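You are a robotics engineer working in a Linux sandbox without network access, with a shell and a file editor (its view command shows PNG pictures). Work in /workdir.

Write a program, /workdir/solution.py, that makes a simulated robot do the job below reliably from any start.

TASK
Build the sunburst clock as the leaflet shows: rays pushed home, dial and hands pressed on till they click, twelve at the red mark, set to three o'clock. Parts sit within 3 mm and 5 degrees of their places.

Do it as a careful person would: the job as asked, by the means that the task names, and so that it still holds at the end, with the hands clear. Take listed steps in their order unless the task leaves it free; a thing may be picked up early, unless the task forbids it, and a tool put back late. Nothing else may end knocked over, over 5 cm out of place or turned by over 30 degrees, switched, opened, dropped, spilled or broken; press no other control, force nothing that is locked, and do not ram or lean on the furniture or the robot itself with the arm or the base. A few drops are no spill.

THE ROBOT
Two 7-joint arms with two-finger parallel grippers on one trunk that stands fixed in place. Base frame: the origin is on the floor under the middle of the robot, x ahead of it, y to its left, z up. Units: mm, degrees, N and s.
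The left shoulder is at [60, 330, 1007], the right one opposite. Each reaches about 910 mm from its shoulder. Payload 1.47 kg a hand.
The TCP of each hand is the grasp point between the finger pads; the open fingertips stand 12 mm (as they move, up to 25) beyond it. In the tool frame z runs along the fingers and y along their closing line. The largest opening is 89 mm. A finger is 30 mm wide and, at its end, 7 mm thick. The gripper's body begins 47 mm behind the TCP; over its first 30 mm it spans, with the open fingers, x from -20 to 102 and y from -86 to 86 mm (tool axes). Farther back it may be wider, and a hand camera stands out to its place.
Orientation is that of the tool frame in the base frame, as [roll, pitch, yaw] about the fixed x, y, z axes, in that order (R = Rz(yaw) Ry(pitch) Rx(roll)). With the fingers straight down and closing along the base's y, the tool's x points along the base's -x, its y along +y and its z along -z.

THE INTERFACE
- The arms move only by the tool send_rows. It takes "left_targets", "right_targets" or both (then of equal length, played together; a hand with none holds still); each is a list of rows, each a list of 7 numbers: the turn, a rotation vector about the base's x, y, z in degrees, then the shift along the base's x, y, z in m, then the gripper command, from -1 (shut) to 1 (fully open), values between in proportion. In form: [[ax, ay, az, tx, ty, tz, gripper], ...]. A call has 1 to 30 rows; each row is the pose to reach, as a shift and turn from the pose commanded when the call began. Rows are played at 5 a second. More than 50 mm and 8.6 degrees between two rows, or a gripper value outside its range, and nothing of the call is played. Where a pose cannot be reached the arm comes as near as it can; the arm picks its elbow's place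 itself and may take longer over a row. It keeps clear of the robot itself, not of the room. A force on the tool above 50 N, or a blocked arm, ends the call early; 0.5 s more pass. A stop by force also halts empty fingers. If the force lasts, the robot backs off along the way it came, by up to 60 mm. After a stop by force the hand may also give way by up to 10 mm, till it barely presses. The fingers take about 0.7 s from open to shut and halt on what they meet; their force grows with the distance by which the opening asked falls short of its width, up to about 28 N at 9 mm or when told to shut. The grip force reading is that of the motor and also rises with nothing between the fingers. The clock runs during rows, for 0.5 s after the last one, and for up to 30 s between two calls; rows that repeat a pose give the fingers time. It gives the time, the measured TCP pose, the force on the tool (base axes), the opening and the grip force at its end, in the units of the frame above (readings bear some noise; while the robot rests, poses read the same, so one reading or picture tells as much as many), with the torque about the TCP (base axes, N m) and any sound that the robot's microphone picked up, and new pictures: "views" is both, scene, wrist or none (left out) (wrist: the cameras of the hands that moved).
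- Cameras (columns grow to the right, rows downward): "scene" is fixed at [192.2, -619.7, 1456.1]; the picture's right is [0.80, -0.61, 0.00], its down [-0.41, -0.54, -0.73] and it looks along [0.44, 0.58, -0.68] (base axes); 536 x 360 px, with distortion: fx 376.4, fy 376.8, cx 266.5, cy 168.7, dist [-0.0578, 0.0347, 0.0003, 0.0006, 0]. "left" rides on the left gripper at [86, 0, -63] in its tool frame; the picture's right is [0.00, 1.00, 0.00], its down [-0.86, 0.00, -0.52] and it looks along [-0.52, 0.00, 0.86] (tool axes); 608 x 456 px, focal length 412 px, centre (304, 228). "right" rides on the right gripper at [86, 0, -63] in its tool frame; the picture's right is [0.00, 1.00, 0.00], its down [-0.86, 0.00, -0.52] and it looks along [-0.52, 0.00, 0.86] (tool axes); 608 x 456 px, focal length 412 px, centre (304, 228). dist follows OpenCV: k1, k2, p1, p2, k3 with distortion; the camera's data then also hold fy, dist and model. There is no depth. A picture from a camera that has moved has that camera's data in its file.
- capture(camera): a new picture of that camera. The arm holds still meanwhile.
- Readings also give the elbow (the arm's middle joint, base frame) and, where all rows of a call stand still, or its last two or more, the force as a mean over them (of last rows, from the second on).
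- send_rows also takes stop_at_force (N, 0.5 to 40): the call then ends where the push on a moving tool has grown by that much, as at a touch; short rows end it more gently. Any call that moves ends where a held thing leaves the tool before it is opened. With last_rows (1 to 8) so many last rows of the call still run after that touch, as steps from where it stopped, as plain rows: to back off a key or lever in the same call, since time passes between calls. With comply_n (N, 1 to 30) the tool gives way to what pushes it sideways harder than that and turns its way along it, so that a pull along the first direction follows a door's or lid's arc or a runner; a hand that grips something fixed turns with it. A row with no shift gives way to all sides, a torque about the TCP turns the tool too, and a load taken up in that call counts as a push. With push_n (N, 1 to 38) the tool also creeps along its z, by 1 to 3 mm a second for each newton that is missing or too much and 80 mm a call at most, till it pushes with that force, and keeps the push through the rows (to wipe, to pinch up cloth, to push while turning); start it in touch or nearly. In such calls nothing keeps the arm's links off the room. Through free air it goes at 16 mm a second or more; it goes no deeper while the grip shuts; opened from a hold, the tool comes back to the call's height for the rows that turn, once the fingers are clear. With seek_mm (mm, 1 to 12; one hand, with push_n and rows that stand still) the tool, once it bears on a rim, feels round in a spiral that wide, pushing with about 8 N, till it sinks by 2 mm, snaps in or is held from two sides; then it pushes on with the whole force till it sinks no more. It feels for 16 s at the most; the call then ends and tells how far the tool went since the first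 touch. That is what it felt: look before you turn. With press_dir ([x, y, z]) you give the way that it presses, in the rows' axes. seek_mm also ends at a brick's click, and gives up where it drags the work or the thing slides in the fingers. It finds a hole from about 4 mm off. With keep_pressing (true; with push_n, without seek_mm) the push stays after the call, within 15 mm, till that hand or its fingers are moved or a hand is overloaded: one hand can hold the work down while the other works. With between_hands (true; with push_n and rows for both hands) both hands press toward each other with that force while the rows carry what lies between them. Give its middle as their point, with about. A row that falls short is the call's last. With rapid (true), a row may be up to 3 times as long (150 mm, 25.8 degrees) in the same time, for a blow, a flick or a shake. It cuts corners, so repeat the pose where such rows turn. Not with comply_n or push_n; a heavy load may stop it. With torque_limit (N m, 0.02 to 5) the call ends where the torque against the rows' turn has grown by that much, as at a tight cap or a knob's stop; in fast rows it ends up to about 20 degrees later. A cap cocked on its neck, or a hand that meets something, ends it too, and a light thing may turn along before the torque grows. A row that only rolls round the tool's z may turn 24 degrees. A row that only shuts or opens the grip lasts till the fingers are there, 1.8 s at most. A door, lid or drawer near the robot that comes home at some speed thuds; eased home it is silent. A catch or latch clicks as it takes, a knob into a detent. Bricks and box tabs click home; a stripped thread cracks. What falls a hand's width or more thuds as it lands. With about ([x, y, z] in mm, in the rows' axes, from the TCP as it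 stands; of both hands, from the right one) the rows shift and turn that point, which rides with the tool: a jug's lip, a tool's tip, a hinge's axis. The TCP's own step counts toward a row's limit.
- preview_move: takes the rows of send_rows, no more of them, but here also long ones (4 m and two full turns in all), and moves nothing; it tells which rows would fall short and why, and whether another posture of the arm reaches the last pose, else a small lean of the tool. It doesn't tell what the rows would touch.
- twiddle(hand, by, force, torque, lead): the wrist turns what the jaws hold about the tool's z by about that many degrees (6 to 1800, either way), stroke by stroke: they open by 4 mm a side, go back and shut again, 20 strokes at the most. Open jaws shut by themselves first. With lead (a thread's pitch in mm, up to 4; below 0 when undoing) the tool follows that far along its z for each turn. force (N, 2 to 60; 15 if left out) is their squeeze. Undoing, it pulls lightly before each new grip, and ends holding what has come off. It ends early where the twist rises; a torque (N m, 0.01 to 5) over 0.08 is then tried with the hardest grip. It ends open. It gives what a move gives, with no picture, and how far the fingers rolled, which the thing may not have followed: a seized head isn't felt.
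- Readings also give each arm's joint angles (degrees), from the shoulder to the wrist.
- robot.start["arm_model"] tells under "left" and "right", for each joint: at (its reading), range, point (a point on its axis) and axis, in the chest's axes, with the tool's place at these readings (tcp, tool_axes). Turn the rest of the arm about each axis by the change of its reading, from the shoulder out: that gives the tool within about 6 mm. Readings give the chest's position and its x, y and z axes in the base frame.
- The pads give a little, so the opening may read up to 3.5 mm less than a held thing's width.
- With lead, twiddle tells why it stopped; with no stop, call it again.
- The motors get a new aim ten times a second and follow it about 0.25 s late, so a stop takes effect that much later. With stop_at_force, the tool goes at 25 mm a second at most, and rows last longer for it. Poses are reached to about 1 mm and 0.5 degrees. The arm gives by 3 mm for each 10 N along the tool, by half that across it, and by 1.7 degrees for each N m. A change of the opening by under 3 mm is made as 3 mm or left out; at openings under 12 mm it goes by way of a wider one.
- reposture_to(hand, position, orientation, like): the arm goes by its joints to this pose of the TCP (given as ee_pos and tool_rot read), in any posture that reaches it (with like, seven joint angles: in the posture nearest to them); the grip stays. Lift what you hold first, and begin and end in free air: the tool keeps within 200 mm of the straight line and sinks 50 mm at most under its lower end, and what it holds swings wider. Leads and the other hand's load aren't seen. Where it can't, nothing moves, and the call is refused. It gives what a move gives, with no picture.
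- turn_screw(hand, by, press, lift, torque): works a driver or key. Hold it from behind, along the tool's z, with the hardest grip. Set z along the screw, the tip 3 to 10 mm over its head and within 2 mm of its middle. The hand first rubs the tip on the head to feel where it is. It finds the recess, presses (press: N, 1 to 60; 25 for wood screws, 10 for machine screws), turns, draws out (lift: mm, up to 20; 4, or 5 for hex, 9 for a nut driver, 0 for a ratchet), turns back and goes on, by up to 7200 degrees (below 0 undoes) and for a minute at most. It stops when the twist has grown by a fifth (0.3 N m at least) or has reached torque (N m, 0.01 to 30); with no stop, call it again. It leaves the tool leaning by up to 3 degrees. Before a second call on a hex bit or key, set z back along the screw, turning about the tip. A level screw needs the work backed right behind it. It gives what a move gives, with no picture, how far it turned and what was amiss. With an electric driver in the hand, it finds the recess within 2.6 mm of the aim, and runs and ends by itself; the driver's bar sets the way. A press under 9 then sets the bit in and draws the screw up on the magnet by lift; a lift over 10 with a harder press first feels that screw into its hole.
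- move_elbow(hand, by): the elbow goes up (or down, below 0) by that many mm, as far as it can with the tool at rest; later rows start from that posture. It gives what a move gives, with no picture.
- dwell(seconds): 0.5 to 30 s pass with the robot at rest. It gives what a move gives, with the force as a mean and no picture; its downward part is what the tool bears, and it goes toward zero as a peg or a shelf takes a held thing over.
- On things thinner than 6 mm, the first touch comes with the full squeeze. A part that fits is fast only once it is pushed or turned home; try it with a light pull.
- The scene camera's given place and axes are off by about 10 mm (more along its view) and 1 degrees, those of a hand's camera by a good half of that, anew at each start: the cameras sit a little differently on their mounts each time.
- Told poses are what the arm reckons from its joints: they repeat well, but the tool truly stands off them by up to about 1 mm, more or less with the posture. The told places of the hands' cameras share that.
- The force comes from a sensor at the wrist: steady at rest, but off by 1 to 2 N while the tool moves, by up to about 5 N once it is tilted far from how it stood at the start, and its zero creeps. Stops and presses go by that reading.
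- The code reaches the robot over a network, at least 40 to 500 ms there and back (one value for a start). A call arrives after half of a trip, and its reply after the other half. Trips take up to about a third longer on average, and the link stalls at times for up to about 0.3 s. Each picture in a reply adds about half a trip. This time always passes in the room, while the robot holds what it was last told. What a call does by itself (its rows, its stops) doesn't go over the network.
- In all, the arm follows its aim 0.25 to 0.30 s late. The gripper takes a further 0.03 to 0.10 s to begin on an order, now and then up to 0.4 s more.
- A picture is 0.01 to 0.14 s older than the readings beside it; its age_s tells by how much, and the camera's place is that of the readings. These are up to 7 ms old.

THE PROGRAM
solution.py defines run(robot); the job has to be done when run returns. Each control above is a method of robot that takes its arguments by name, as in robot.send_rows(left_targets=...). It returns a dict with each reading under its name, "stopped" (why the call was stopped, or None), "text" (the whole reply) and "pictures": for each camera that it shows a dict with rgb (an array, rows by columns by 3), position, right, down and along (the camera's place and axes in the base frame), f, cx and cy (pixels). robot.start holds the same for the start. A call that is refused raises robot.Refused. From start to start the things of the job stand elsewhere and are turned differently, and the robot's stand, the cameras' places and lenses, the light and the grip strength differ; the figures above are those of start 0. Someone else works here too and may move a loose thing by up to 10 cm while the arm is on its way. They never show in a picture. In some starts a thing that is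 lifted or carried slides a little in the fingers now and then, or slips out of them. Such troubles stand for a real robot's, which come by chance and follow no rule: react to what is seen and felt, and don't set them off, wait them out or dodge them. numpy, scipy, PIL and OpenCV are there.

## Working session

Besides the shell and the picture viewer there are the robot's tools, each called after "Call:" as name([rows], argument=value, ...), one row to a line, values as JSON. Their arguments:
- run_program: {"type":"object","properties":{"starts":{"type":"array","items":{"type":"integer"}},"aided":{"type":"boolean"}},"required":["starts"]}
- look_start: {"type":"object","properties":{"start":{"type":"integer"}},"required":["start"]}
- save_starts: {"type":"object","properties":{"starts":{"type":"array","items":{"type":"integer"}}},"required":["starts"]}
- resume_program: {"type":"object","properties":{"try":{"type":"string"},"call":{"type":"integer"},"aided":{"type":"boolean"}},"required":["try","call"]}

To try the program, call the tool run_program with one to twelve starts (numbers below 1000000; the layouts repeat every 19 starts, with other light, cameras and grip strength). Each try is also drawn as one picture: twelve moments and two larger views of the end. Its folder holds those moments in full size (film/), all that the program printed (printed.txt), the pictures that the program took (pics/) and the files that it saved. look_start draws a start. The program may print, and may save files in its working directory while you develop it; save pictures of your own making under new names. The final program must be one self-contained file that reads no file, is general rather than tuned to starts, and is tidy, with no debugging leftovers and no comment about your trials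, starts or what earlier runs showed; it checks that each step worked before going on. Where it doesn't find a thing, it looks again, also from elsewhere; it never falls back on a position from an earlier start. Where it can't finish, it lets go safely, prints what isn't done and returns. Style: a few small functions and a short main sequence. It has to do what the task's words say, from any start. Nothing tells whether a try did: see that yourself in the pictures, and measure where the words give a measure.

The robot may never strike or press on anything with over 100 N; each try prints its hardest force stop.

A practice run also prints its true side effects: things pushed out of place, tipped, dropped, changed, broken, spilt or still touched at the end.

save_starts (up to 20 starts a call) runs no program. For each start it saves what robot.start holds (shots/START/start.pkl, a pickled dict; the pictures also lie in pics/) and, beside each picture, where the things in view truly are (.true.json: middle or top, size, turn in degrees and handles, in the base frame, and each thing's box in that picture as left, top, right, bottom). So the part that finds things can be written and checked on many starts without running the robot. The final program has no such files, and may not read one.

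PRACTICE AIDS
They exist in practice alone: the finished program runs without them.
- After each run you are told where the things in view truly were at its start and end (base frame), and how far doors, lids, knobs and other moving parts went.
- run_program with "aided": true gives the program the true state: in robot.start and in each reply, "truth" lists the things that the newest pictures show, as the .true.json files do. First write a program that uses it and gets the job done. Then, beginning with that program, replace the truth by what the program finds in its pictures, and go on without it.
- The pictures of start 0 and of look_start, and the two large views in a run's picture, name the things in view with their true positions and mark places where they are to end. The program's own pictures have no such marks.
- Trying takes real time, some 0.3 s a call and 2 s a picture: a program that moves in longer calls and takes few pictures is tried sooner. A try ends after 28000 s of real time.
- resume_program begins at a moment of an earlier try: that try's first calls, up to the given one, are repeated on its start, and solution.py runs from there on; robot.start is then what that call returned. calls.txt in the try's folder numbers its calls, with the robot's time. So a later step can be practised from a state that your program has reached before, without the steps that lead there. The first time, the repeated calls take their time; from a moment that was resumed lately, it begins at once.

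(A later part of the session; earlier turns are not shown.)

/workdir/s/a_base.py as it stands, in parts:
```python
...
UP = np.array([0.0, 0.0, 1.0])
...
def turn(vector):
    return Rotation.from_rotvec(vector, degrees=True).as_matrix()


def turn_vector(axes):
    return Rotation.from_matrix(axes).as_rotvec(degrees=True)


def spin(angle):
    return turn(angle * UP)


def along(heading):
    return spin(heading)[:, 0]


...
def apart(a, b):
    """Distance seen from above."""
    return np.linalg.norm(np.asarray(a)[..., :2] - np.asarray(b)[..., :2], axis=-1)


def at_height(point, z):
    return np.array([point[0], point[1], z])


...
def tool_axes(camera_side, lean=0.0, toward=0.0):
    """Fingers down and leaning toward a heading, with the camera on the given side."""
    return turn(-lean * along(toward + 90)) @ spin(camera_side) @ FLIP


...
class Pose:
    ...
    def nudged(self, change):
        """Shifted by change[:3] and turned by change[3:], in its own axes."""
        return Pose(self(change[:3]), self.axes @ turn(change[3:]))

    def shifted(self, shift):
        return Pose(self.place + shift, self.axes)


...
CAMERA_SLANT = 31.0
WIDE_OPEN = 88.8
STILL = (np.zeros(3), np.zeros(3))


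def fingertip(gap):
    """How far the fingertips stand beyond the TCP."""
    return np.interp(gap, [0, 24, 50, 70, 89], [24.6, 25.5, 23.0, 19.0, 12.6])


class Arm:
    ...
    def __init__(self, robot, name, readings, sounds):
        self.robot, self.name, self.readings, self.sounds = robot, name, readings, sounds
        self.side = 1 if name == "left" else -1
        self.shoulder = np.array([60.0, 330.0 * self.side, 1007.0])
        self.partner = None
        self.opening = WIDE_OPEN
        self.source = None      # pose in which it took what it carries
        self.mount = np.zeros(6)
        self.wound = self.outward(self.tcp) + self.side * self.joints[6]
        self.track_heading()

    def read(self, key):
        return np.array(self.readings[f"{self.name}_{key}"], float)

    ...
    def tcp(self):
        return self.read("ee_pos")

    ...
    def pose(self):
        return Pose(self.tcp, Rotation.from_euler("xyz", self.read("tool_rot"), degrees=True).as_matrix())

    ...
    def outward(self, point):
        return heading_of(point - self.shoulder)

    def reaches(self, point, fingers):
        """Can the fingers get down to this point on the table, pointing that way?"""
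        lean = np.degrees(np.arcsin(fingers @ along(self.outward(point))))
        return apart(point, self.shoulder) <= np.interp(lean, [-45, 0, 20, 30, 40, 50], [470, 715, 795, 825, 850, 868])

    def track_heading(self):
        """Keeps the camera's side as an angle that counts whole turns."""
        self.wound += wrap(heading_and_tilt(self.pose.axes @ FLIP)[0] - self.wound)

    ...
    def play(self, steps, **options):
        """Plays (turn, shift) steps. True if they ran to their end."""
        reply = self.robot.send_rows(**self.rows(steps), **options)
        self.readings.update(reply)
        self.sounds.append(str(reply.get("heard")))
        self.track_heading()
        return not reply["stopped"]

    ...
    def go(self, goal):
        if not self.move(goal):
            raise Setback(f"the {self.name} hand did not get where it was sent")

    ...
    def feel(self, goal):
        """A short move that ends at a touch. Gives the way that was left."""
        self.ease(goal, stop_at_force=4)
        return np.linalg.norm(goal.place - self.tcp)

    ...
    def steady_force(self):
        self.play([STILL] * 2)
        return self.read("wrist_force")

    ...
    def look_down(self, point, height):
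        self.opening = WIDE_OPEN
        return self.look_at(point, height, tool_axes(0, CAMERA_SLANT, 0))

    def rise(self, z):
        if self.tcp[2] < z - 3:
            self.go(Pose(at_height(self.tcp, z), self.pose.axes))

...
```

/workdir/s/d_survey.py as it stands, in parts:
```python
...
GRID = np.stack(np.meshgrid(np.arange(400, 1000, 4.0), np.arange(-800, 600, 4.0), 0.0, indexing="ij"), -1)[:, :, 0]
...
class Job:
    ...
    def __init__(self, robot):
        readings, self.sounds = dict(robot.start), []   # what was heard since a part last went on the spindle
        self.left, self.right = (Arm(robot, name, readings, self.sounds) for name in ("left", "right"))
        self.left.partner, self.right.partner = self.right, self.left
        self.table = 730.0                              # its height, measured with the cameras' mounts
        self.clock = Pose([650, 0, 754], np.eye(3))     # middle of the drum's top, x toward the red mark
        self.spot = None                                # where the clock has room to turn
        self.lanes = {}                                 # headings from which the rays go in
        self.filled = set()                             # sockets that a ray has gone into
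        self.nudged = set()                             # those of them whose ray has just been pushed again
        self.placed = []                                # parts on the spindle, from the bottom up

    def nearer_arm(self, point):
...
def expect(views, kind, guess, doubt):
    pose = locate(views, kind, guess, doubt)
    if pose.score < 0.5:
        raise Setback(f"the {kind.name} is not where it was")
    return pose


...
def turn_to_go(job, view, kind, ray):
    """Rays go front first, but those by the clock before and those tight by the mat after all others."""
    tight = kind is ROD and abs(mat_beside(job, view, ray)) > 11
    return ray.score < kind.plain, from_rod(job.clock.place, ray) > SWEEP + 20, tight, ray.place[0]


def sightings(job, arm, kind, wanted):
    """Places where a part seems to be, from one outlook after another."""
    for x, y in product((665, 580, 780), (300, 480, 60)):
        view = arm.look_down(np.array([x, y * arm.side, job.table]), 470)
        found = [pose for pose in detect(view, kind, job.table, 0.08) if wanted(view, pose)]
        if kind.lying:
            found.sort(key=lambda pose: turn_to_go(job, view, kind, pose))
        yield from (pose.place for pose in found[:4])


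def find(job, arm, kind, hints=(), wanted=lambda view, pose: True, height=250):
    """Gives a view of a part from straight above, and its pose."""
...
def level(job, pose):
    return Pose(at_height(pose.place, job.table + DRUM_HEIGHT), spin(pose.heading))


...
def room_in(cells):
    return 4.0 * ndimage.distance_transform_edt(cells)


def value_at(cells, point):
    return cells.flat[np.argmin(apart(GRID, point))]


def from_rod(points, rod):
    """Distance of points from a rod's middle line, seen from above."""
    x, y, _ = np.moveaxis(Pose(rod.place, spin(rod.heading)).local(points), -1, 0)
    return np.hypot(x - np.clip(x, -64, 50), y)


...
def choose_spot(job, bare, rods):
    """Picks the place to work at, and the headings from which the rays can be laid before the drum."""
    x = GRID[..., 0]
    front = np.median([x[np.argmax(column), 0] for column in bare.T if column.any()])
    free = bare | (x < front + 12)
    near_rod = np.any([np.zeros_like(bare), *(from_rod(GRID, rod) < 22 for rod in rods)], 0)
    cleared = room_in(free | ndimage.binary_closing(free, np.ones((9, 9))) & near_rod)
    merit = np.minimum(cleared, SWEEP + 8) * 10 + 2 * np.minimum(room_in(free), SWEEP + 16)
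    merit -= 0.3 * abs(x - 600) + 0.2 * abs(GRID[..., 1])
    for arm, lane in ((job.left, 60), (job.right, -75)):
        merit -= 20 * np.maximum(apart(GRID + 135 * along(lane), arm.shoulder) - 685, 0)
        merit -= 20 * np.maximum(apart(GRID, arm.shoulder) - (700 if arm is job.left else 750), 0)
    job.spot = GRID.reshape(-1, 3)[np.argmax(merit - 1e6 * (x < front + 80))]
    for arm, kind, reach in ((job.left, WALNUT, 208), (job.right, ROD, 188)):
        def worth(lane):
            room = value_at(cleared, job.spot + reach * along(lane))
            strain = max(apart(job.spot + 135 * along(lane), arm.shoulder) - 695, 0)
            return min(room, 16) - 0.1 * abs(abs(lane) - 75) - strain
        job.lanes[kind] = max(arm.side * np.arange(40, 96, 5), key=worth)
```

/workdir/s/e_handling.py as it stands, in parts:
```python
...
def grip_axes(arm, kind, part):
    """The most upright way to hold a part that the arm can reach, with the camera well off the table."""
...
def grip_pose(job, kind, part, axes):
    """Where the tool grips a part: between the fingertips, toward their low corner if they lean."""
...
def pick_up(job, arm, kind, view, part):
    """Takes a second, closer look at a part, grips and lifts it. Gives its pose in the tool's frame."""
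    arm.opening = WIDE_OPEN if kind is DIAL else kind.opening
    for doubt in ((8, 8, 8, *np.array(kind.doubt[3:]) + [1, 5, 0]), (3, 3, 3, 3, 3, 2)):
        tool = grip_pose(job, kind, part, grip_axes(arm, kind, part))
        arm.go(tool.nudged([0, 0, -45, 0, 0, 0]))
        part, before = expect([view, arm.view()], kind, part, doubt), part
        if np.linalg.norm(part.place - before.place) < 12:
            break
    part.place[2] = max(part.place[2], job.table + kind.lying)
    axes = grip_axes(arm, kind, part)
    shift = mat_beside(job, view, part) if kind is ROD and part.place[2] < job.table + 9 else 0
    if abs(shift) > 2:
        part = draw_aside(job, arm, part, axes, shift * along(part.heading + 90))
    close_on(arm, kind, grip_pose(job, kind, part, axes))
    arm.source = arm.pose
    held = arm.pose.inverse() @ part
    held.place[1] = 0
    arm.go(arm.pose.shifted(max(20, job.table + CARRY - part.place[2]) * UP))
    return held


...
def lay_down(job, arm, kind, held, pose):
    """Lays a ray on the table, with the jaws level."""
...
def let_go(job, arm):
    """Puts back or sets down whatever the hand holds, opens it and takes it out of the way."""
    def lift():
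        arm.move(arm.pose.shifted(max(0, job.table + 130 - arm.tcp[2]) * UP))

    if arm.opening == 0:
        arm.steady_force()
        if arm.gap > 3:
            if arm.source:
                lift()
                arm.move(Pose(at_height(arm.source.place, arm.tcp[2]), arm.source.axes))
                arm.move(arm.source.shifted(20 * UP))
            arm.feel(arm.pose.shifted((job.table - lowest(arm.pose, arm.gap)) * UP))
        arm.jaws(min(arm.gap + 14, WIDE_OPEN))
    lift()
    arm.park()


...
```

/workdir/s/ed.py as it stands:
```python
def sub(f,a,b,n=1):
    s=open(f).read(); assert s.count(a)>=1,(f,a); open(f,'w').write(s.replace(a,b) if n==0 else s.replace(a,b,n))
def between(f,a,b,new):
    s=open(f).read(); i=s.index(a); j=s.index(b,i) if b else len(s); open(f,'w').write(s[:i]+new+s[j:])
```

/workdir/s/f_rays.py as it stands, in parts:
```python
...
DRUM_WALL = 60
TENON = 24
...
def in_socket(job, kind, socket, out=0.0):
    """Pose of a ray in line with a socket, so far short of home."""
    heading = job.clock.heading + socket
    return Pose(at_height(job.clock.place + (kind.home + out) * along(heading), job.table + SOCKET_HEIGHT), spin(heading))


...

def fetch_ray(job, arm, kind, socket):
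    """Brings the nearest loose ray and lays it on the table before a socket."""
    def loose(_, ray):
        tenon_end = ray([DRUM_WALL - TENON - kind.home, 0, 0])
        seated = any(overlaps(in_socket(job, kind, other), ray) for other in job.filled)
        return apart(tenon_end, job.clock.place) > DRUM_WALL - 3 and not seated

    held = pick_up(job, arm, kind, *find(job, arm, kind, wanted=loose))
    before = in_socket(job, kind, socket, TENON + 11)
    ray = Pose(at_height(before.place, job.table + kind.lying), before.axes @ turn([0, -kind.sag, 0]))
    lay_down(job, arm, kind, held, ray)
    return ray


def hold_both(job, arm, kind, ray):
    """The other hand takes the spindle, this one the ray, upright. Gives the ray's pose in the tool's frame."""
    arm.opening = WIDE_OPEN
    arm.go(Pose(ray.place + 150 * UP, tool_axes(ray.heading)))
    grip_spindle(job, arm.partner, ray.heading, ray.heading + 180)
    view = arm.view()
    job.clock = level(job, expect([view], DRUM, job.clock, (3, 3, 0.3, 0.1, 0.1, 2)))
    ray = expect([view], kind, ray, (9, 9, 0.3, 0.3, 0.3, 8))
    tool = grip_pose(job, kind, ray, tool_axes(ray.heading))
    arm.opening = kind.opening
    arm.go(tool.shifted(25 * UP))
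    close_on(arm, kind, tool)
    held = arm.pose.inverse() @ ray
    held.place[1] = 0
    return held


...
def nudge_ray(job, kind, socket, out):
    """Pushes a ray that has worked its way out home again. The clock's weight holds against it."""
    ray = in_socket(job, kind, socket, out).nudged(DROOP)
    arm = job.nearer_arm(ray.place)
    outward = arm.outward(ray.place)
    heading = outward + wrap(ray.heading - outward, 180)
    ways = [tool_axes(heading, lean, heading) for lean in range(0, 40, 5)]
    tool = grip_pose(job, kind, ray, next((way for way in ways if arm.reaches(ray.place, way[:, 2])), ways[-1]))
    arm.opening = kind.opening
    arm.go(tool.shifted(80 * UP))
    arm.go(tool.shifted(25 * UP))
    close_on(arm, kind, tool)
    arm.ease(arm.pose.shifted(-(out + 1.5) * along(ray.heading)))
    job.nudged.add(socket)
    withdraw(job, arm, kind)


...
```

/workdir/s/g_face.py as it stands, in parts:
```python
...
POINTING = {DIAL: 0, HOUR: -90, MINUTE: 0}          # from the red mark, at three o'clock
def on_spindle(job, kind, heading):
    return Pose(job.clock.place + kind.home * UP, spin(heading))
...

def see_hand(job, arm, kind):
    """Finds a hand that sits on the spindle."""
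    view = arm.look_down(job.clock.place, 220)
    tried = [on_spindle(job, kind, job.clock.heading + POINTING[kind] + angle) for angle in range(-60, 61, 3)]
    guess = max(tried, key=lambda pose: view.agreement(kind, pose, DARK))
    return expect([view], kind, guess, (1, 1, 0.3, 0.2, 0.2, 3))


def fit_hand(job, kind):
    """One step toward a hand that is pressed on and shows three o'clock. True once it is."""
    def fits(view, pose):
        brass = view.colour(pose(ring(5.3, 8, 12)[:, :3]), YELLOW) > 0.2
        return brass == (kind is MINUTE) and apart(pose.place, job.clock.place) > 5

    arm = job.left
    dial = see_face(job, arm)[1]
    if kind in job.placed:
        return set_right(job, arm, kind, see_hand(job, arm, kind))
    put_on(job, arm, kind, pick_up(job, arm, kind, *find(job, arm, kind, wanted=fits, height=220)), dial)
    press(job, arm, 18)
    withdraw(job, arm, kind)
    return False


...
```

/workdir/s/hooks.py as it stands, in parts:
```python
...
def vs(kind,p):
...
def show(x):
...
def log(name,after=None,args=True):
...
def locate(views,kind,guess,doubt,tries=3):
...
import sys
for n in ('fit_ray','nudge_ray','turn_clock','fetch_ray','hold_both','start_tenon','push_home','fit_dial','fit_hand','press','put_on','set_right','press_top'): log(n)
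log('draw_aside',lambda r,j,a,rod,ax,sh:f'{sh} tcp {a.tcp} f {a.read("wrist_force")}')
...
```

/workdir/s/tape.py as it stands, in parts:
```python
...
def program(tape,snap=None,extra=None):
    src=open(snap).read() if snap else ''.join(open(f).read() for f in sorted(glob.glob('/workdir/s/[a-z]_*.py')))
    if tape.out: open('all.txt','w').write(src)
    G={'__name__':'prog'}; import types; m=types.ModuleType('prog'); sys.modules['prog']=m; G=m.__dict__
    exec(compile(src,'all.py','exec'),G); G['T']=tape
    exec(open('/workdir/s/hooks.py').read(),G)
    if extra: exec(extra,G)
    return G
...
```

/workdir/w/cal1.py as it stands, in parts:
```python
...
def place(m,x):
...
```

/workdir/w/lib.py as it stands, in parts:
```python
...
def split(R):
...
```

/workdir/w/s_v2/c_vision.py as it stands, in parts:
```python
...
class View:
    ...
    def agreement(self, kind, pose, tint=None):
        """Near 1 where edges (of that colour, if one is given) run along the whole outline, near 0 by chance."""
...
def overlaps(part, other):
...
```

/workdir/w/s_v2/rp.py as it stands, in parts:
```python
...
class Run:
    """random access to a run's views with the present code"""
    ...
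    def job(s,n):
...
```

View /workdir/w/a.png

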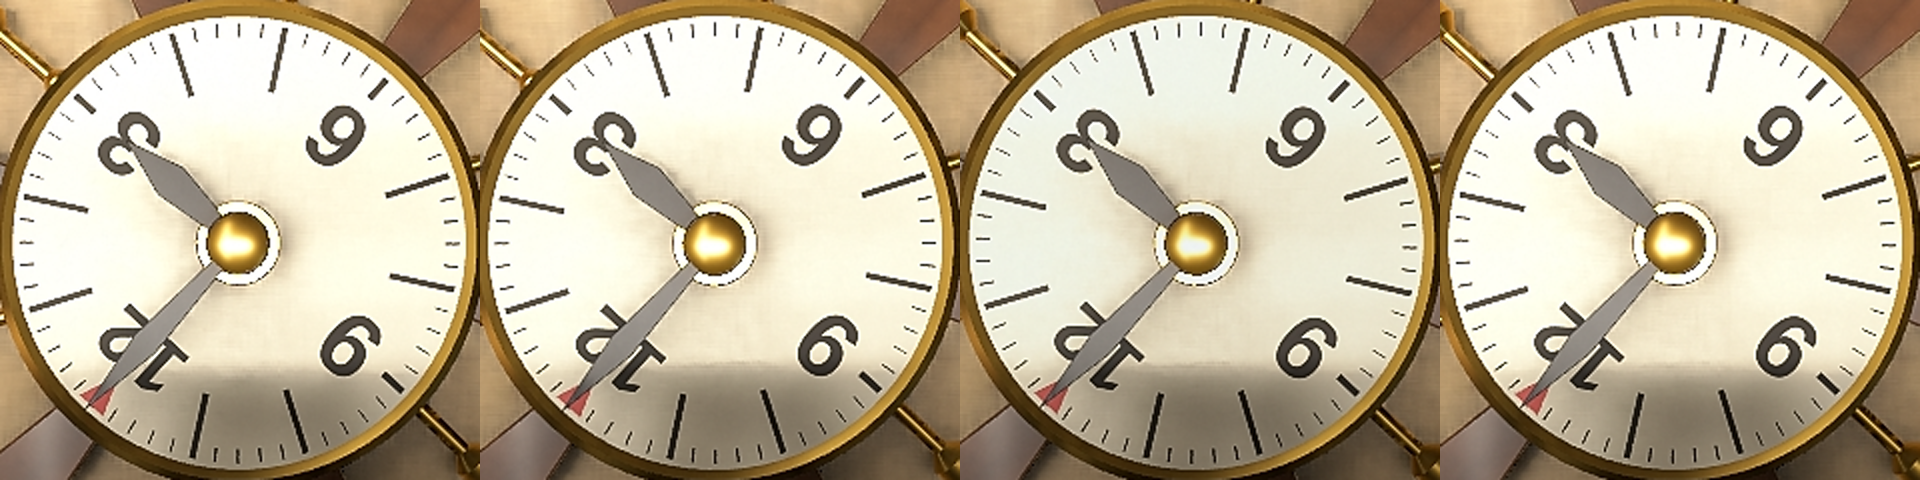

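```bash
cd /workdir/s; cp -r . ../w/s_v3; cat ed.py; python - <<'E'
from ed import *
# arm: where trouble came
sub('a_base.py','''        self.source = None      # pose in which it took what it carries
''','''        self.source = None      # pose in which it took what it carries
        self.trouble = []       # places where its work was broken off
''')
sub('a_base.py','''    def track_heading(self):''','''    def least_lean(self, point, heading, lean=0):
        """The most upright axes, leaning toward a heading, with which the fingers reach a point."""
        while lean < 45 and not self.reaches(point, tool_axes(heading, lean, heading)[:, 2]):
            lean += 5
        return tool_axes(heading, lean, heading)

    def track_heading(self):''')
sub('a_base.py','''WIDE_OPEN = 88.8
''','''WIDE_OPEN = 88.8
UPRIGHT_REACH = 715
''')
sub('a_base.py','''        return apart(point, self.shoulder) <= np.interp(lean, [-45, 0, 20, 30, 40, 50], [470, 715, 795, 825, 850, 868])
''','''        reach = np.interp(lean, [-45, 0, 20, 30, 40, 50], [470, UPRIGHT_REACH, 795, 825, 850, 868])
        return apart(point, self.shoulder) <= reach
''')
sub('d_survey.py','''        self.spot = None                                # where the clock has room to turn
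''','''        self.room = None                                # for each cell of the grid, the bare table round it
        self.spot = None                                # where the clock has room to turn
''')
sub('d_survey.py','''        self.placed = []                                # parts on the spindle, from the bottom up
''','''        self.missed = []                                # places where a loose ray could not be gripped
        self.placed = []                                # parts on the spindle, from the bottom up
''')
sub('d_survey.py','''    for x, y in product((665, 580, 780), (300, 480, 60)):
        view = arm.look_down(np.array([x, y * arm.side, job.table]), 470)
''','''    first, arm.trouble = arm.trouble[-1:], []
    for outlook in (*first, *product((665, 580, 780), arm.side * np.array([300, 480, 60]))):
        view = arm.look_down(at_height(outlook, job.table), 470)
''')
sub('d_survey.py','SWEEP + 20, tight','SWEEP + 35, tight')
sub('d_survey.py','''def value_at(cells, point):
    return cells.flat[np.argmin(apart(GRID, point))]
''','''def value_at(cells, points):
    at = np.clip(np.rint((points - GRID[0, 0])[..., :2] / 4).astype(int), 0, np.array(cells.shape) - 1)
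    return cells[at[..., 0], at[..., 1]]
''')
sub('d_survey.py','''    job.spot = GRID''','''    job.room = room_in(bare)
    job.spot = GRID''')
sub('e_handling.py','''    axes = grip_axes(arm, kind, part)
    shift =''','''    axes = grip_axes(arm, kind, part)
    if np.linalg.norm(turn_vector(axes @ tool.axes.T)) > 20:
        arm.go(grip_pose(job, kind, part, axes).nudged([0, 0, -45, 0, 0, 0]))
    shift =''')
sub('e_handling.py','''    if arm.opening == 0:
        arm.steady_force()''','''    if arm.tcp[2] < job.table + 120:
        arm.trouble.append(arm.tcp)
    if arm.opening == 0:
        arm.steady_force()''')
between('f_rays.py','def fetch_ray','def hold_both','''def clearance(job, points):
    """How far points on the table are from the mats, the table's edge and the clock."""
    fitted = [from_rod(points, in_socket(job, WALNUT, socket, 15)) - 10 for socket in job.filled]
    return np.min([value_at(job.room, points), apart(points, job.clock.place) - DRUM_WALL, *fitted], 0)


def hindrance(job, arm, ray, margin=0):
    """How much room or reach the fingers lack to take a ray off the table from straight above."""
    fingers = ray([(x, y, 0) for x in (-12, 0, 12) for y in (-22, 22)])
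    return max(6 - clearance(job, fingers).min(), apart(ray.place, arm.shoulder) - UPRIGHT_REACH, -margin) + margin


def way_out(job, arm, ray):
    """The shortest free way along the table to where a ray can be gripped."""
    body = ray([(x, 0, 0) for x in range(-60, 77, 8)])

    def cost(shift):
        path = body + np.linspace(0.1, 1, 10)[:, None, None] * shift
        scraping = np.maximum(12 - clearance(job, path), 0).max(1)
        return np.linalg.norm(shift) + 10 * (hindrance(job, arm, ray.shifted(shift), 10) + scraping.mean() + scraping[-1])

    return min((way * along(heading) for way in range(20, 180, 10) for heading in range(0, 360, 15)), key=cost)


def slide_free(job, arm, kind, ray):
    """Sets the shut fingertips on a ray and slides it to a better place."""
    shift = way_out(job, arm, ray)
    axes = arm.least_lean(ray.place, arm.outward(ray.place), 10)
    tool = Pose(ray.place - axes @ [-12, 0, fingertip(0)], axes)
    arm.opening = 0
    arm.go(tool.shifted(45 * UP))
    arm.feel(tool.shifted((job.table + kind.lying - ray.place[2]) * UP))
    parts = [0, 0, *np.linspace(0, 1, int(np.linalg.norm(shift) / 7) + 2), 1]
    arm.play([(np.zeros(3), shift * t) for t in parts], push_n=5, press_dir=[0, 0, -1])
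    arm.rise(job.table + 130)
    arm.trouble.append(ray.place + shift)


def take_ray(job, arm, kind):
    """Picks up the next loose ray; one that lies badly is slid free first. Gives its pose in the tool's frame."""
    def loose(_, ray):
        tenon_end = ray([DRUM_WALL - TENON - kind.home, 0, 0])
        seated = any(overlaps(in_socket(job, kind, other), ray) for other in job.filled)
        return apart(tenon_end, job.clock.place) > DRUM_WALL - 3 and not seated

    for slides in range(3):
        view, ray = find(job, arm, kind, wanted=loose)
        hindered = kind is WALNUT and hindrance(job, arm, ray) > 0
        missed = sum(apart(ray.place, place) < 20 for place in job.missed)
        if slides == 2 or missed + (1 + hindered) * (value_at(job.room, ray.place) > 0) < 2:
            break
        slide_free(job, arm, kind, ray)
        job.missed.clear()
    job.missed.append(ray.place)
    held = pick_up(job, arm, kind, view, ray)
    job.missed.pop()
    return held


def fetch_ray(job, arm, kind, socket):
    """Brings a loose ray and lays it on the table before a socket."""
    held = take_ray(job, arm, kind)
    before = in_socket(job, kind, socket, TENON + 11)
    ray = Pose(at_height(before.place, job.table + kind.lying), before.axes @ turn([0, -kind.sag, 0]))
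    lay_down(job, arm, kind, held, ray)
    return ray


''')
sub('f_rays.py','''    ways = [tool_axes(heading, lean, heading) for lean in range(0, 40, 5)]
    tool = grip_pose(job, kind, ray, next((way for way in ways if arm.reaches(ray.place, way[:, 2])), ways[-1]))
''','''    tool = grip_pose(job, kind, ray, arm.least_lean(ray.place, heading))
''')
between('g_face.py','def see_hand','def fit_hand','''def see_hand(job, arm, kind):
    """Finds a hand that sits on the spindle."""
    view = arm.look_down(job.clock.place, 220)
    dial = expect([view], DIAL, on_spindle(job, DIAL, job.clock.heading), (2, 2, 0.5, 0.2, 0.2, 3))
    job.clock.place[:2] = dial.place[:2]
    tried = [locate([view], kind, on_spindle(job, kind, job.clock.heading + POINTING[kind] + angle),
                    (0.5, 0.5, 0.3, 0.2, 0.2, 3), 1) for angle in range(-60, 61, 10)]
    guess = max(tried, key=lambda pose: pose.score + view.agreement(kind, pose, DARK))
    return expect([view], kind, guess, (1, 1, 0.3, 0.2, 0.2, 1))


''')
E
grep -n "least_lean\|def fetch_ray\|def hold_both" *.py | head; cat rp.py; cat t20.py
```

```text
def sub(f,a,b,n=1):
    s=open(f).read(); assert s.count(a)>=1,(f,a); open(f,'w').write(s.replace(a,b) if n==0 else s.replace(a,b,n))
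def between(f,a,b,new):
    s=open(f).read(); i=s.index(a); j=s.index(b,i) if b else len(s); open(f,'w').write(s[:i]+new+s[j:])
a_base.py:165:    def least_lean(self, point, heading, lean=0):
f_rays.py:59:    axes = arm.least_lean(ray.place, arm.outward(ray.place), 10)
f_rays.py:91:def fetch_ray(job, arm, kind, socket):
f_rays.py:100:def hold_both(job, arm, kind, ray):
f_rays.py:157:    tool = grip_pose(job, kind, ray, arm.least_lean(ray.place, heading))
"""replay a run offline: from rp import *; G=replay('019',last)"""
import tape,glob,io,contextlib,sys,numpy as np,cv2
def path(run): return glob.glob(f'/workdir/runs/{run}*')[-1] if run[0]=='0' or run[0]=='1' and '_' in run else None
def replay(run,last=10**9,old=True,quiet=True,extra=None):
    d=sorted(glob.glob(f'/workdir/runs/{run}*'))[-1]
    with contextlib.redirect_stdout(io.StringIO() if quiet else sys.stdout):
        return tape.go(None,d+'/tape.pkl',10**9,last,extra,d+'/all.txt' if old else None)
class Run:
    """random access to a run's views with the present code"""
    def __init__(s,run):
        import re,types
        s.d=sorted(glob.glob(f'/workdir/runs/{run}*'))[-1]; s.t=tape.read(s.d+'/tape.pkl')
        s.T=types.SimpleNamespace(out=None,n=0,truth=None); s.G=tape.program(s.T)
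        txt=open(s.d+('/log.txt' if glob.glob(s.d+'/log.txt') else '/printed.txt')).read()
        s.mount={m[0]:np.array(eval(m[2])) for m in re.findall(r'calibrate (\w+) table (\S+) mount (.*)',txt)}
    def job(s,n):
        import types
        r=tape.unpack(s.t[n][2]); job=s.G['Job'](types.SimpleNamespace(start=r)); s.T.truth=r.get('truth'); s.T.n=n
        for a in (job.left,job.right): a.mount=s.mount.get(a.name,np.zeros(6))
        return job,r
    def view(s,n):
        job,r=s.job(n); h=list(r['pictures'])[0]; a=getattr(job,h); return s.G['View'](r['pictures'][h],a,(a,a.partner))
    def pics(s,a=0,b=10**9): return [i for i,e in enumerate(s.t) if e[2]['pictures'] and a<=i<=b and i]
def draw(v,items=(),sc=1,crop=None,gamma=.7):
    im=(v.rgb/255)**gamma*255
    im=cv2.resize(im.clip(0,255)[:,:,::-1].astype(np.uint8),None,fx=sc,fy=sc,interpolation=cv2.INTER_CUBIC); U=[]
    for kind,pose in items:
        uv=(v.trace(v.outline(kind,pose),pose)[0]+.5)*sc-.5; U.append(uv)
        for q in uv: cv2.circle(im,tuple(int(round(a*16)) for a in q),12,(255,255,0),-1,cv2.LINE_AA,4)
    if crop:
        c=(np.vstack(U).min(0)+np.vstack(U).max(0))/2; im=cv2.getRectSubPix(im,crop,tuple(map(float,c)))
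    return im
def sheet(ims,cols,out='/workdir/w/a.png'):
    ims=list(ims)
    while len(ims)%cols: ims.append(np.zeros_like(ims[0]))
    cv2.imwrite(out,np.vstack([np.hstack(ims[i:i+cols]) for i in range(0,len(ims),cols)]))
if __name__=='__main__':
    R=Run(sys.argv[1]); ns=[int(a) for a in sys.argv[2:]]
    if len(ns)==2 and ns[1]<0: ns=R.pics(ns[0],-ns[1])
    ims=[]
    for n in ns:
        im=draw(R.view(n),sc=1 if len(ns)<=3 else .75); cv2.putText(im,str(n),(5,22),0,.7,(0,0,255),2); ims.append(im)
    sheet(ims,min(len(ims),4))
from rp import *
import re,time
ims=[]
for run in ('025_start65','025_start67','025_start72','025_start74'):
    R=Run(run); G=R.G; globals().update({k:v for k,v in G.items() if k[0]!='_' and k not in('R','G','run','np','sys')})
    L=open(R.d+'/log.txt').read().split('\n')
    ns=[int(l.split()[0]) for l in L if 'find dial' in l and abs(float(re.search(r'<\[(.*?)\]',l)[1].split()[2])-756)<3 and float(re.search(r'<\[(.*?)\]',l)[1].split()[0])<620]
    for n in ns[:9:2]+ns[-1:]:
        v=R.view(n); job,_=R.job(n); tp=[tpose(t) for t in R.T.truth]; D=[p for k,p in tp if k is DRUM][0]
        dial=detect(v,DIAL,730)[0]; job.clock=level(job,Pose(dial.place,spin(D.heading+11)))
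        dial=refine([v],DIAL,on_spindle(job,DIAL,dial.heading),(2,2,.5,.2,.2,1),np.zeros(6)); job.clock.place[:2]=dial.place[:2]
        v.hide(job.clock(ring(68,6,32)[:,:3]))
        f=lambda a: sum(v.agreement(WALNUT,in_socket(job,WALNUT,s+a).nudged(DROOP)) for s in SOCKETS[WALNUT])
        A=np.arange(-30,30,.5); S=np.array([f(a) for a in A]); a=A[S.argmax()]
        job.clock=Pose(job.clock.place,spin(job.clock.heading+a)); job.filled=set(range(0,360,30))
        print(run[-2:],n,'err',round(a+11,1),'score %.2f next %.2f'%(S.max(),S[abs(A-a)>4].max()),show(inspect(job,v,WALNUT)),tout(WALNUT)); print('        ',show(inspect(job,v,ROD)),tout(ROD))
    ims.append(draw(v,[(WALNUT,in_socket(job,WALNUT,s).nudged(DROOP)) for s in SOCKETS[WALNUT]]+[(Kind('',[],(),0,lines=ring(68,6,90)),job.clock)],sc=2,crop=(800,800)))
sheet(ims[:2],2)
```

```bash
cd /workdir/s; python - <<'E'
from ed import *
sub('f_rays.py','''        hindered = kind is WALNUT and hindrance(job, arm, ray) > 0
        missed = sum(apart(ray.place, place) < 20 for place in job.missed)
        if slides == 2 or missed + (1 + hindered) * (value_at(job.room, ray.place) > 0) < 2:
            break
''','''        tries = 3
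        if kind is WALNUT and value_at(job.room, ray.place) > 0:
            tries = 0 if hindrance(job, arm, ray) > 0 else 1
        if slides == 2 or sum(apart(ray.place, place) < 20 for place in job.missed) < tries:
            break
''')
sub('hooks.py',"'press_top'): log(n)","'press_top','slide_free'): log(n)\nlog('way_out',lambda r,*a:str(r))")
E
cat > t22.py <<'E'
from rp import *
import re,time
for run in sys.argv[1:]:
    R=Run(run); G=R.G; globals().update({k:v for k,v in G.items() if k[0]!='_' and k not in('R','G','run','np','sys')})
    L=open(R.d+'/log.txt').read().split('\n'); drum=None
    for i,l in enumerate(L):
        if 'see dial' in l: dial=[float(x) for x in re.search(r'<\[(.*?)\]',l)[1].split()]; h=float(re.search(r' h(\S+)',l)[1])
        m=re.match(r' +(\d+) see (\w+) hand',l)
        if m and ('set_right' in L[i+1] or 'Trying' in L[i+1]):
            n=int(m[1]); v=R.view(n); job,_=R.job(n); job.clock=level(job,Pose(dial,spin(h))); job.left.look_down=lambda *a:v
            kind=HOUR if m[2]=='hour' else MINUTE; t0=time.time()
            import io,contextlib
            with contextlib.redirect_stdout(io.StringIO()):
                try: p=see_hand(job,job.left,kind)
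                except Setback as e: p=None
            print(run[-7:],n,m[2],show(p),p and vs(kind,p),round(time.time()-t0,1))
E
python t22.py 028_start8 028_start3 028_start10; grep -n "^14[0-6] \|^18[5-9] " ../runs/028_start15/calls.txt | cut -c1-100 | head -3
```

```text
_start8 824 hour <[599.9  38.4 768.5] h47.2 t[ 0. -0.] s0.88> err [-1.1 -0.5 -0.5] 0.2 0.5
_start8 858 minute <[599.9  38.9 776.5] h137.2 t[0. 0.] s0.72> err [-0.2  0.3 -0.5] 0.2 0.5
_start8 865 minute <[599.9  38.7 776.5] h137.2 t[0. 0.] s0.73> err [-0.4  0.4 -0.5] 0.2 0.4
_start8 872 minute <[600.   38.9 776.5] h137.2 t[0. 0.] s0.73> err [-0.3  0.3 -0.5] 0.2 0.5
_start8 879 minute <[599.8  38.8 776.5] h137.2 t[0. 0.] s0.73> err [-0.3  0.5 -0.5] 0.2 0.4
_start8 902 hour <[598.4  37.8 768.5] h46.6 t[ 0. -0.] s0.88> err [-1.1 -0.1 -0.5] 0.6 0.4
_start8 904 minute <[598.6  38.1 776.5] h136.5 t[0. 0.] s0.75> err [-0.6  0.6 -0.5] 0.5 0.5
_start8 920 hour <[598.4  38.  768.5] h46.8 t[ 0. -0.] s0.89> err [-0.3 -0.4 -0.5] -0.2 0.5
_start8 922 minute <[598.   38.4 776.5] h136.7 t[0. 0.] s0.74> err [ 0.7  0.6 -0.5] -0.3 0.5
_start3 916 hour <[617.9 -65.8 768.5] h-136.4 t[0. 0.] s0.89> err [ 0.1 -0.5 -0.5] -0.4 0.5
_start3 977 minute <[616.5 -65.4 776.5] h-46.4 t[-0. -0.] s0.75> err [-0.3 -0.3 -0.5] -0.4 0.4
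_start3 991 hour <[618.4 -66.4 768.5] h-136.2 t[0. 0.] s0.88> err [ 0.1  0.2 -0.5] -0.2 0.5
_start3 993 minute <[618.1 -66.  776.5] h-46.4 t[-0. -0.] s0.72> err [-0.2  0.4 -0.5] -0.4 0.5
start10 792 hour <[602.1  -2.4 768.5] h-135.3 t[ 0. -0.] s0.89> err [ 0.4  0.3 -0.5] -0.3 0.5
start10 832 minute <[601.4  -2.3 776.5] h-45.5 t[0. 0.] s0.71> err [-0.5  0.1 -0.5] -0.5 0.5
start10 837 hour <[601.6  -2.2 768.5] h-135.1 t[-0.  0.] s0.89> err [-0.1  0.5 -0.5] -0.1 0.5
start10 839 minute <[601.1  -1.7 776.5] h-45.3 t[-0. -0.] s0.77> err [-1.1  0.2 -0.5] -0.3 0.4
140:140 286.4 s send_rows
141:141 289.2 s send_rows
142:142 293.9 s send_rows
```

```bash
cd /workdir; cat >> s/tape.py <<'E'

def resume(robot,*cases,extra=None):
    """cases: (run, call, more calls); picks the one whose moment this is"""
    for run,n,more in cases:
        f=sorted(glob.glob(f'/workdir/runs/{run}*'))[-1]+'/tape.pkl'; r=read(f)[n][2]
        if np.allclose(r['left_ee_pos']+r['right_ee_pos'],robot.start['left_ee_pos']+robot.start['right_ee_pos'],atol=1.5): return go(robot,f,n,n+more,extra)
    print('no case fits')
E
cat > solution.py <<'E'
import sys
sys.path.insert(0,'/workdir/s')
import tape
def run(robot):
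    tape.resume(robot,('028_start15',143,45),('028_start17',188,45))
E
```

```text
(no output)
```

Call:
resume_program(try="028_start15", call=143, aided=true)

```text
start 15: the program ran to its end; ended at 403 s after 45 calls; force stops 0; side effects: sun drum is still touched; sun ray is still touched; picture: runs/029_start15/film.png
truly, at the start (base frame, mm): clock drum middle [727.0, -103.0, 756.0], turned 112.0 degrees; walnut ray middle [559.0, 173.0, 752.0], turned -94.0 degrees; brass rod middle [505.0, -405.0, 741.0], turned 110.0 degrees; walnut ray middle [605.0, 170.0, 752.0], turned -94.0 degrees; brass rod middle [572.0, -391.0, 750.0], turned -93.0 degrees; walnut ray middle [650.0, 167.0, 752.0], turned -94.0 degrees; brass rod middle [607.0, -393.0, 750.0], turned -93.0 degrees; walnut ray middle [696.0, 164.0, 752.0], turned -94.0 degrees; brass rod middle [602.0, -474.0, 745.0], turned 174.0 degrees; walnut ray middle [742.0, 161.0, 752.0], turned -94.0 degrees; brass rod middle [677.0, -397.0, 750.0], turned -93.0 degrees; walnut ray middle [788.0, 158.0, 752.0], turned -94.0 degrees; brass rod middle [712.0, -399.0, 750.0], turned -93.0 degrees; clock dial middle [821.0, -419.0, 755.0], turned 94.0 degrees; short hour hand middle [626.0, 273.0, 742.0], turned -4.0 degrees; long minute hand middle [744.0, 265.0, 743.0], turned -94.0 degrees
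truly, at the end (base frame, mm): clock drum middle [596.0, -104.0, 756.0], turned 150.0 degrees; walnut ray middle [544.0, -11.0, 739.0], turned 119.0 degrees; walnut ray middle [665.0, 15.0, 740.0], turned 60.0 degrees; walnut ray middle [650.0, 167.0, 752.0], turned -94.0 degrees; brass rod middle [607.0, -393.0, 750.0], turned -93.0 degrees; walnut ray middle [696.0, 164.0, 752.0], turned -94.0 degrees; brass rod middle [602.0, -474.0, 745.0], turned 174.0 degrees; walnut ray middle [742.0, 161.0, 752.0], turned -94.0 degrees; brass rod middle [677.0, -397.0, 750.0], turned -93.0 degrees; walnut ray middle [788.0, 158.0, 752.0], turned -94.0 degrees; brass rod middle [712.0, -399.0, 750.0], turned -93.0 degrees; clock dial middle [821.0, -419.0, 755.0], turned 94.0 degrees; short hour hand middle [626.0, 273.0, 742.0], turned -4.0 degrees; long minute hand middle [744.0, 265.0, 743.0], turned -94.0 degrees; ray rest middle [675.0, 192.0, 739.0], turned -94.0 degrees; rod rest middle [697.0, -404.0, 741.0], turned -93.0 degrees
Trying again: the fingers missed the walnut ray
calls 189 cpu 26
```

Call:
resume_program(try="028_start17", call=188, aided=true)

```text
start 17: the program ran to its end; ended at 464 s after 45 calls; force stops 0; side effects: sun drum is still touched; sun ray is still touched; picture: runs/030_start17/film.png
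truly, at the start (base frame, mm): clock drum middle [611.0, 32.0, 756.0], turned 102.0 degrees; walnut ray middle [563.0, 310.0, 752.0], turned -96.0 degrees; brass rod middle [540.0, -324.0, 750.0], turned -90.0 degrees; walnut ray middle [608.0, 305.0, 752.0], turned -96.0 degrees; brass rod middle [575.0, -324.0, 750.0], turned -90.0 degrees; walnut ray middle [654.0, 301.0, 752.0], turned -96.0 degrees; brass rod middle [809.0, -269.0, 746.0], turned 45.0 degrees; walnut ray middle [700.0, 296.0, 752.0], turned -96.0 degrees; brass rod middle [645.0, -324.0, 750.0], turned -90.0 degrees; walnut ray middle [746.0, 291.0, 752.0], turned -96.0 degrees; brass rod middle [503.0, -354.0, 737.0], turned -91.0 degrees; walnut ray middle [791.0, 286.0, 752.0], turned -96.0 degrees; brass rod middle [715.0, -324.0, 750.0], turned -90.0 degrees; clock dial middle [834.0, -411.0, 747.0], turned -172.0 degrees; short hour hand middle [634.0, 407.0, 742.0], turned -6.0 degrees; long minute hand middle [752.0, 395.0, 743.0], turned -96.0 degrees
truly, at the end (base frame, mm): clock drum middle [600.0, 0.0, 756.0], turned -135.0 degrees; walnut ray middle [497.0, -25.0, 738.0], turned -166.0 degrees; brass rod middle [540.0, -324.0, 750.0], turned -90.0 degrees; walnut ray middle [526.0, 76.0, 739.0], turned 134.0 degrees; brass rod middle [575.0, -324.0, 750.0], turned -90.0 degrees; walnut ray middle [636.0, 129.0, 741.0], turned 75.0 degrees; brass rod middle [809.0, -269.0, 746.0], turned 45.0 degrees; walnut ray middle [700.0, 296.0, 752.0], turned -96.0 degrees; brass rod middle [645.0, -324.0, 750.0], turned -90.0 degrees; walnut ray middle [746.0, 291.0, 752.0], turned -96.0 degrees; brass rod middle [503.0, -354.0, 737.0], turned -91.0 degrees; walnut ray middle [791.0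, 286.0, 752.0], turned -96.0 degrees; brass rod middle [715.0, -324.0, 750.0], turned -90.0 degrees; clock dial middle [834.0, -411.0, 747.0], turned -172.0 degrees; long minute hand middle [752.0, 395.0, 743.0], turned -96.0 degrees; ray rest middle [680.0, 324.0, 739.0], turned -96.0 degrees
Trying again: the clock did not turn freely
Trying again: the left hand did not get where it was sent
calls 234 cpu 26
```

```bash
cd /workdir; ls runs | tail -3; for d in runs/029* runs/030*; do echo == $d; tail -n 32 $d/log.txt | grep -v " force " | cut -c1-170; done
```

```text
028_start8
029_start15
030_start17
== runs/029_start15
  143 find drum  <[ 596.7 -103.4  752.5] h-120.3 t[0. 0.] s0.98> err [-0.8  0.3 -1.5] -0.3
    143 see drum <[ 596.7 -103.4  754.4] h-120.2 t[0. 0.] s0.97> moved [ 0.  -0.  -0.1] err [-0.8  0.3  0.4] -0.2
  143 inspect 240:-0.4 | true 240:-0.3
  143 inspect  | true 
143 fit_ray  left walnut ray 180
143 fetch_ray  left walnut ray 180
  147 find walnut ray  <[728.3  -3.3 743. ] h65.8 t[ 0.6 -0.2] s0.75> err [ 2.4 -0.6  9. ] -0.2
147 slide_free  left walnut ray <[728.3  -3.3 743. ] h65.8 t[ 0.6 -0.2] s0.75>
  147 way_out [-50.   0.   0.]
    150 push [0.7 2.5 5. ] [686.9  -5.  764.7] | other [-0.3  0.1  0.2] [ 590.3 -450.   950. ]
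  156 find walnut ray  <[696.8  -3.2 743.4] h69.2 t[ 0.6 -0.1] s0.72> err [ 2.7 -0.8  9.4] 0.2
156 slide_free  left walnut ray <[696.8  -3.2 743.4] h69.2 t[ 0.6 -0.1] s0.72>
  156 way_out [-19.3   5.2   0. ]
    159 push [ 1.7 -0.6  5.1] [685.5  -2.  766.2] | other [-0.4  0.1  0. ] [ 590.3 -450.   950. ]
  165 find walnut ray  <[679.8  -0.  744.5] h68.8 t[ 0.8 -0.3] s0.68> err [ 0.7 -0.5 10.5] -0.2
    167 see walnut ray <[679.6  -0.2 735.4] h68.9 t[-0.3  0.5] s0.90> moved [-0.3  0.2 -9.1] err [ 0.5 -0.3  1.4] -0.1
  169 close_on left walnut ray gap 23.9 off [-0.   0.6  0. ] tilt [-0.5  0.5] j [29 64 -3 53  4 64 95]
175 hold_both  left walnut ray <[663.6  11.5 734.9] h59.8 t[0. 0.] s0.00>
    178 see drum <[ 596.  -103.9  754.2] h-120.1 t[-0.  0.] s0.94> moved [ 0.8 -0.4 -0.2] err [-0.1 -0.   0.2] -0.1
  181 close_on right drum gap 9.9 off [-0.4 -0.4 -0.1] tilt [ 17.5 -10. ] j [ -3  30  24 118   7  19 130]
    182 see drum <[ 596.1 -103.9  754.4] h-120.2 t[ 0. -0.] s0.91> moved [-0.1  0.1 -0. ] err [-0.2  0.1  0.4] -0.2
    182 see walnut ray <[663.5  11.5 735. ] h59.0 t[-0.1  0. ] s0.91> moved [-0.   0.1  0.1] err [ 0.6 -0.3  1. ] -0.0
  185 close_on left walnut ray gap 23.9 off [ 0.2 -0.6 -1.1] tilt [0.3 0.3] j [29 58 -2 64  2 59 86]
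185 start_tenon  left walnut ray 180 <[ 0.4  0.  21. ] h0.0 t[-0.4 -0.2] s0.00>
    188 see walnut ray <[661.3   8.5 740.8] h59.7 t[-0.   0.1] s0.90> moved [-0.7 -0.  -0. ] err [ 0.6 -0.1  0.8] -0.3
stopped at 189
calls 189 cpu 26
== runs/030_start17
    177 see walnut ray <[655.  307.7 753. ] h-96.0 t[ 0.7 -0.4] s0.88> moved [0.6 0.6 2. ] err [1.2 0.3 1. ] 0.0
  179 close_on left walnut ray gap 24.1 off [ 0.   0.3 -0.4] tilt [ 0.6 -0.3] j [  5  38  -3  97   2  45 -95]
    181 ! stopped in row 14 (left hand): the held thing left the tool; the commanded  thud 
Trying again: the left hand did not get where it was sent
  188 find drum  <[600.4   0.3 752. ] h-45.0 t[0. 0.] s0.98> err [-0.6 -0.2 -2. ] 0.0
    188 see drum <[600.5   0.4 754.4] h-45.0 t[ 0. -0.] s0.98> moved [ 0.   0.  -0.1] err [-0.6 -0.1  0.4] -0.0
  188 inspect 180:-0.6 240:-0.8 | true 180:0.8 240:0.2
  188 inspect  | true 
188 fit_ray  left walnut ray 120
188 fetch_ray  left walnut ray 120
  192 find walnut ray  <[636.5 204.  743.1] h2.4 t[ 0.1 -1.5] s0.78> err [0.5 0.3 9.1] 0.4
192 slide_free  left walnut ray <[636.5 204.  743.1] h2.4 t[ 0.1 -1.5] s0.78>
  192 way_out [-14.1 -14.1   0. ]
    195 push [0.  3.  6.1] [631.9 190.1 765.5] | other [-0.7  0.4 -0.6] [ 590.2 -449.3  949.6]
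  201 find walnut ray  <[627.7 192.7 742.4] h2.6 t[ 0.1 -1.4] s0.79> err [0.7 0.1 8.4] -0.4
    203 see walnut ray <[626.2 193.  735.2] h2.6 t[-0.1 -0.5] s0.90> moved [-1.7  0.4 -7.2] err [-0.8  0.4  1.2] -0.4
  205 close_on left walnut ray gap 24.1 off [ 0.3 -0.1 -0. ] tilt [ 0.  -0.3] j [ 10  38   4 101  -4  42  19]
211 hold_both  left walnut ray <[635.  128.8 734.9] h75.0 t[0. 0.] s0.00>
    214 see drum <[600.8   0.7 754.4] h-45.3 t[ 0. -0.] s0.97> moved [0.  0.5 0. ] err [-0.6  0.4  0.4] -0.3
  217 close_on right drum gap 10.0 off [-0.1  0.5 -0.7] tilt [19.  -5.3] j [ 27  36   2 102  26  30 111]
    218 see drum <[600.5   0.2 754.4] h-45.3 t[0. 0.] s0.92> moved [ 0.2 -0.6  0. ] err [0.3 0.5 0.4] -0.3
    218 see walnut ray <[635.3 129.  735. ] h74.5 t[-0.  0.] s0.94> moved [ 0.3 -0.2  0. ] err [-0.1 -0.5  1. ] 0.5
  221 close_on left walnut ray gap 24.1 off [0.1 0.5 0.1] tilt [-0.1 -0.2] j [25 42 -7 93  7 45 89]
221 start_tenon  left walnut ray 120 <[-0.5  0.  22.2] h-0.1 t[ 0.2 -0. ] s0.00>
    224 see walnut ray <[635.3 126.9 741.5] h75.2 t[-0.  0.] s0.86> moved [ 0.1 -0.1 -0. ] err [-0.3 -0.5  0.5] 0.2
stopped at 234
calls 234 cpu 26
```

```bash
cd /workdir/s; python - <<'E'
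from ed import *
sub('f_rays.py','for slides in range(3):','for slides in range(6):')
sub('f_rays.py','if slides == 2 or','if slides == 5 or')
E
cd ..; cat > dev_wrapper.txt <<'E'
import sys
sys.path.insert(0,'/workdir/s')
import tape
def run(robot):
    tape.go(robot)
E
cp dev_wrapper.txt solution.py
```

```text
(no output)
```

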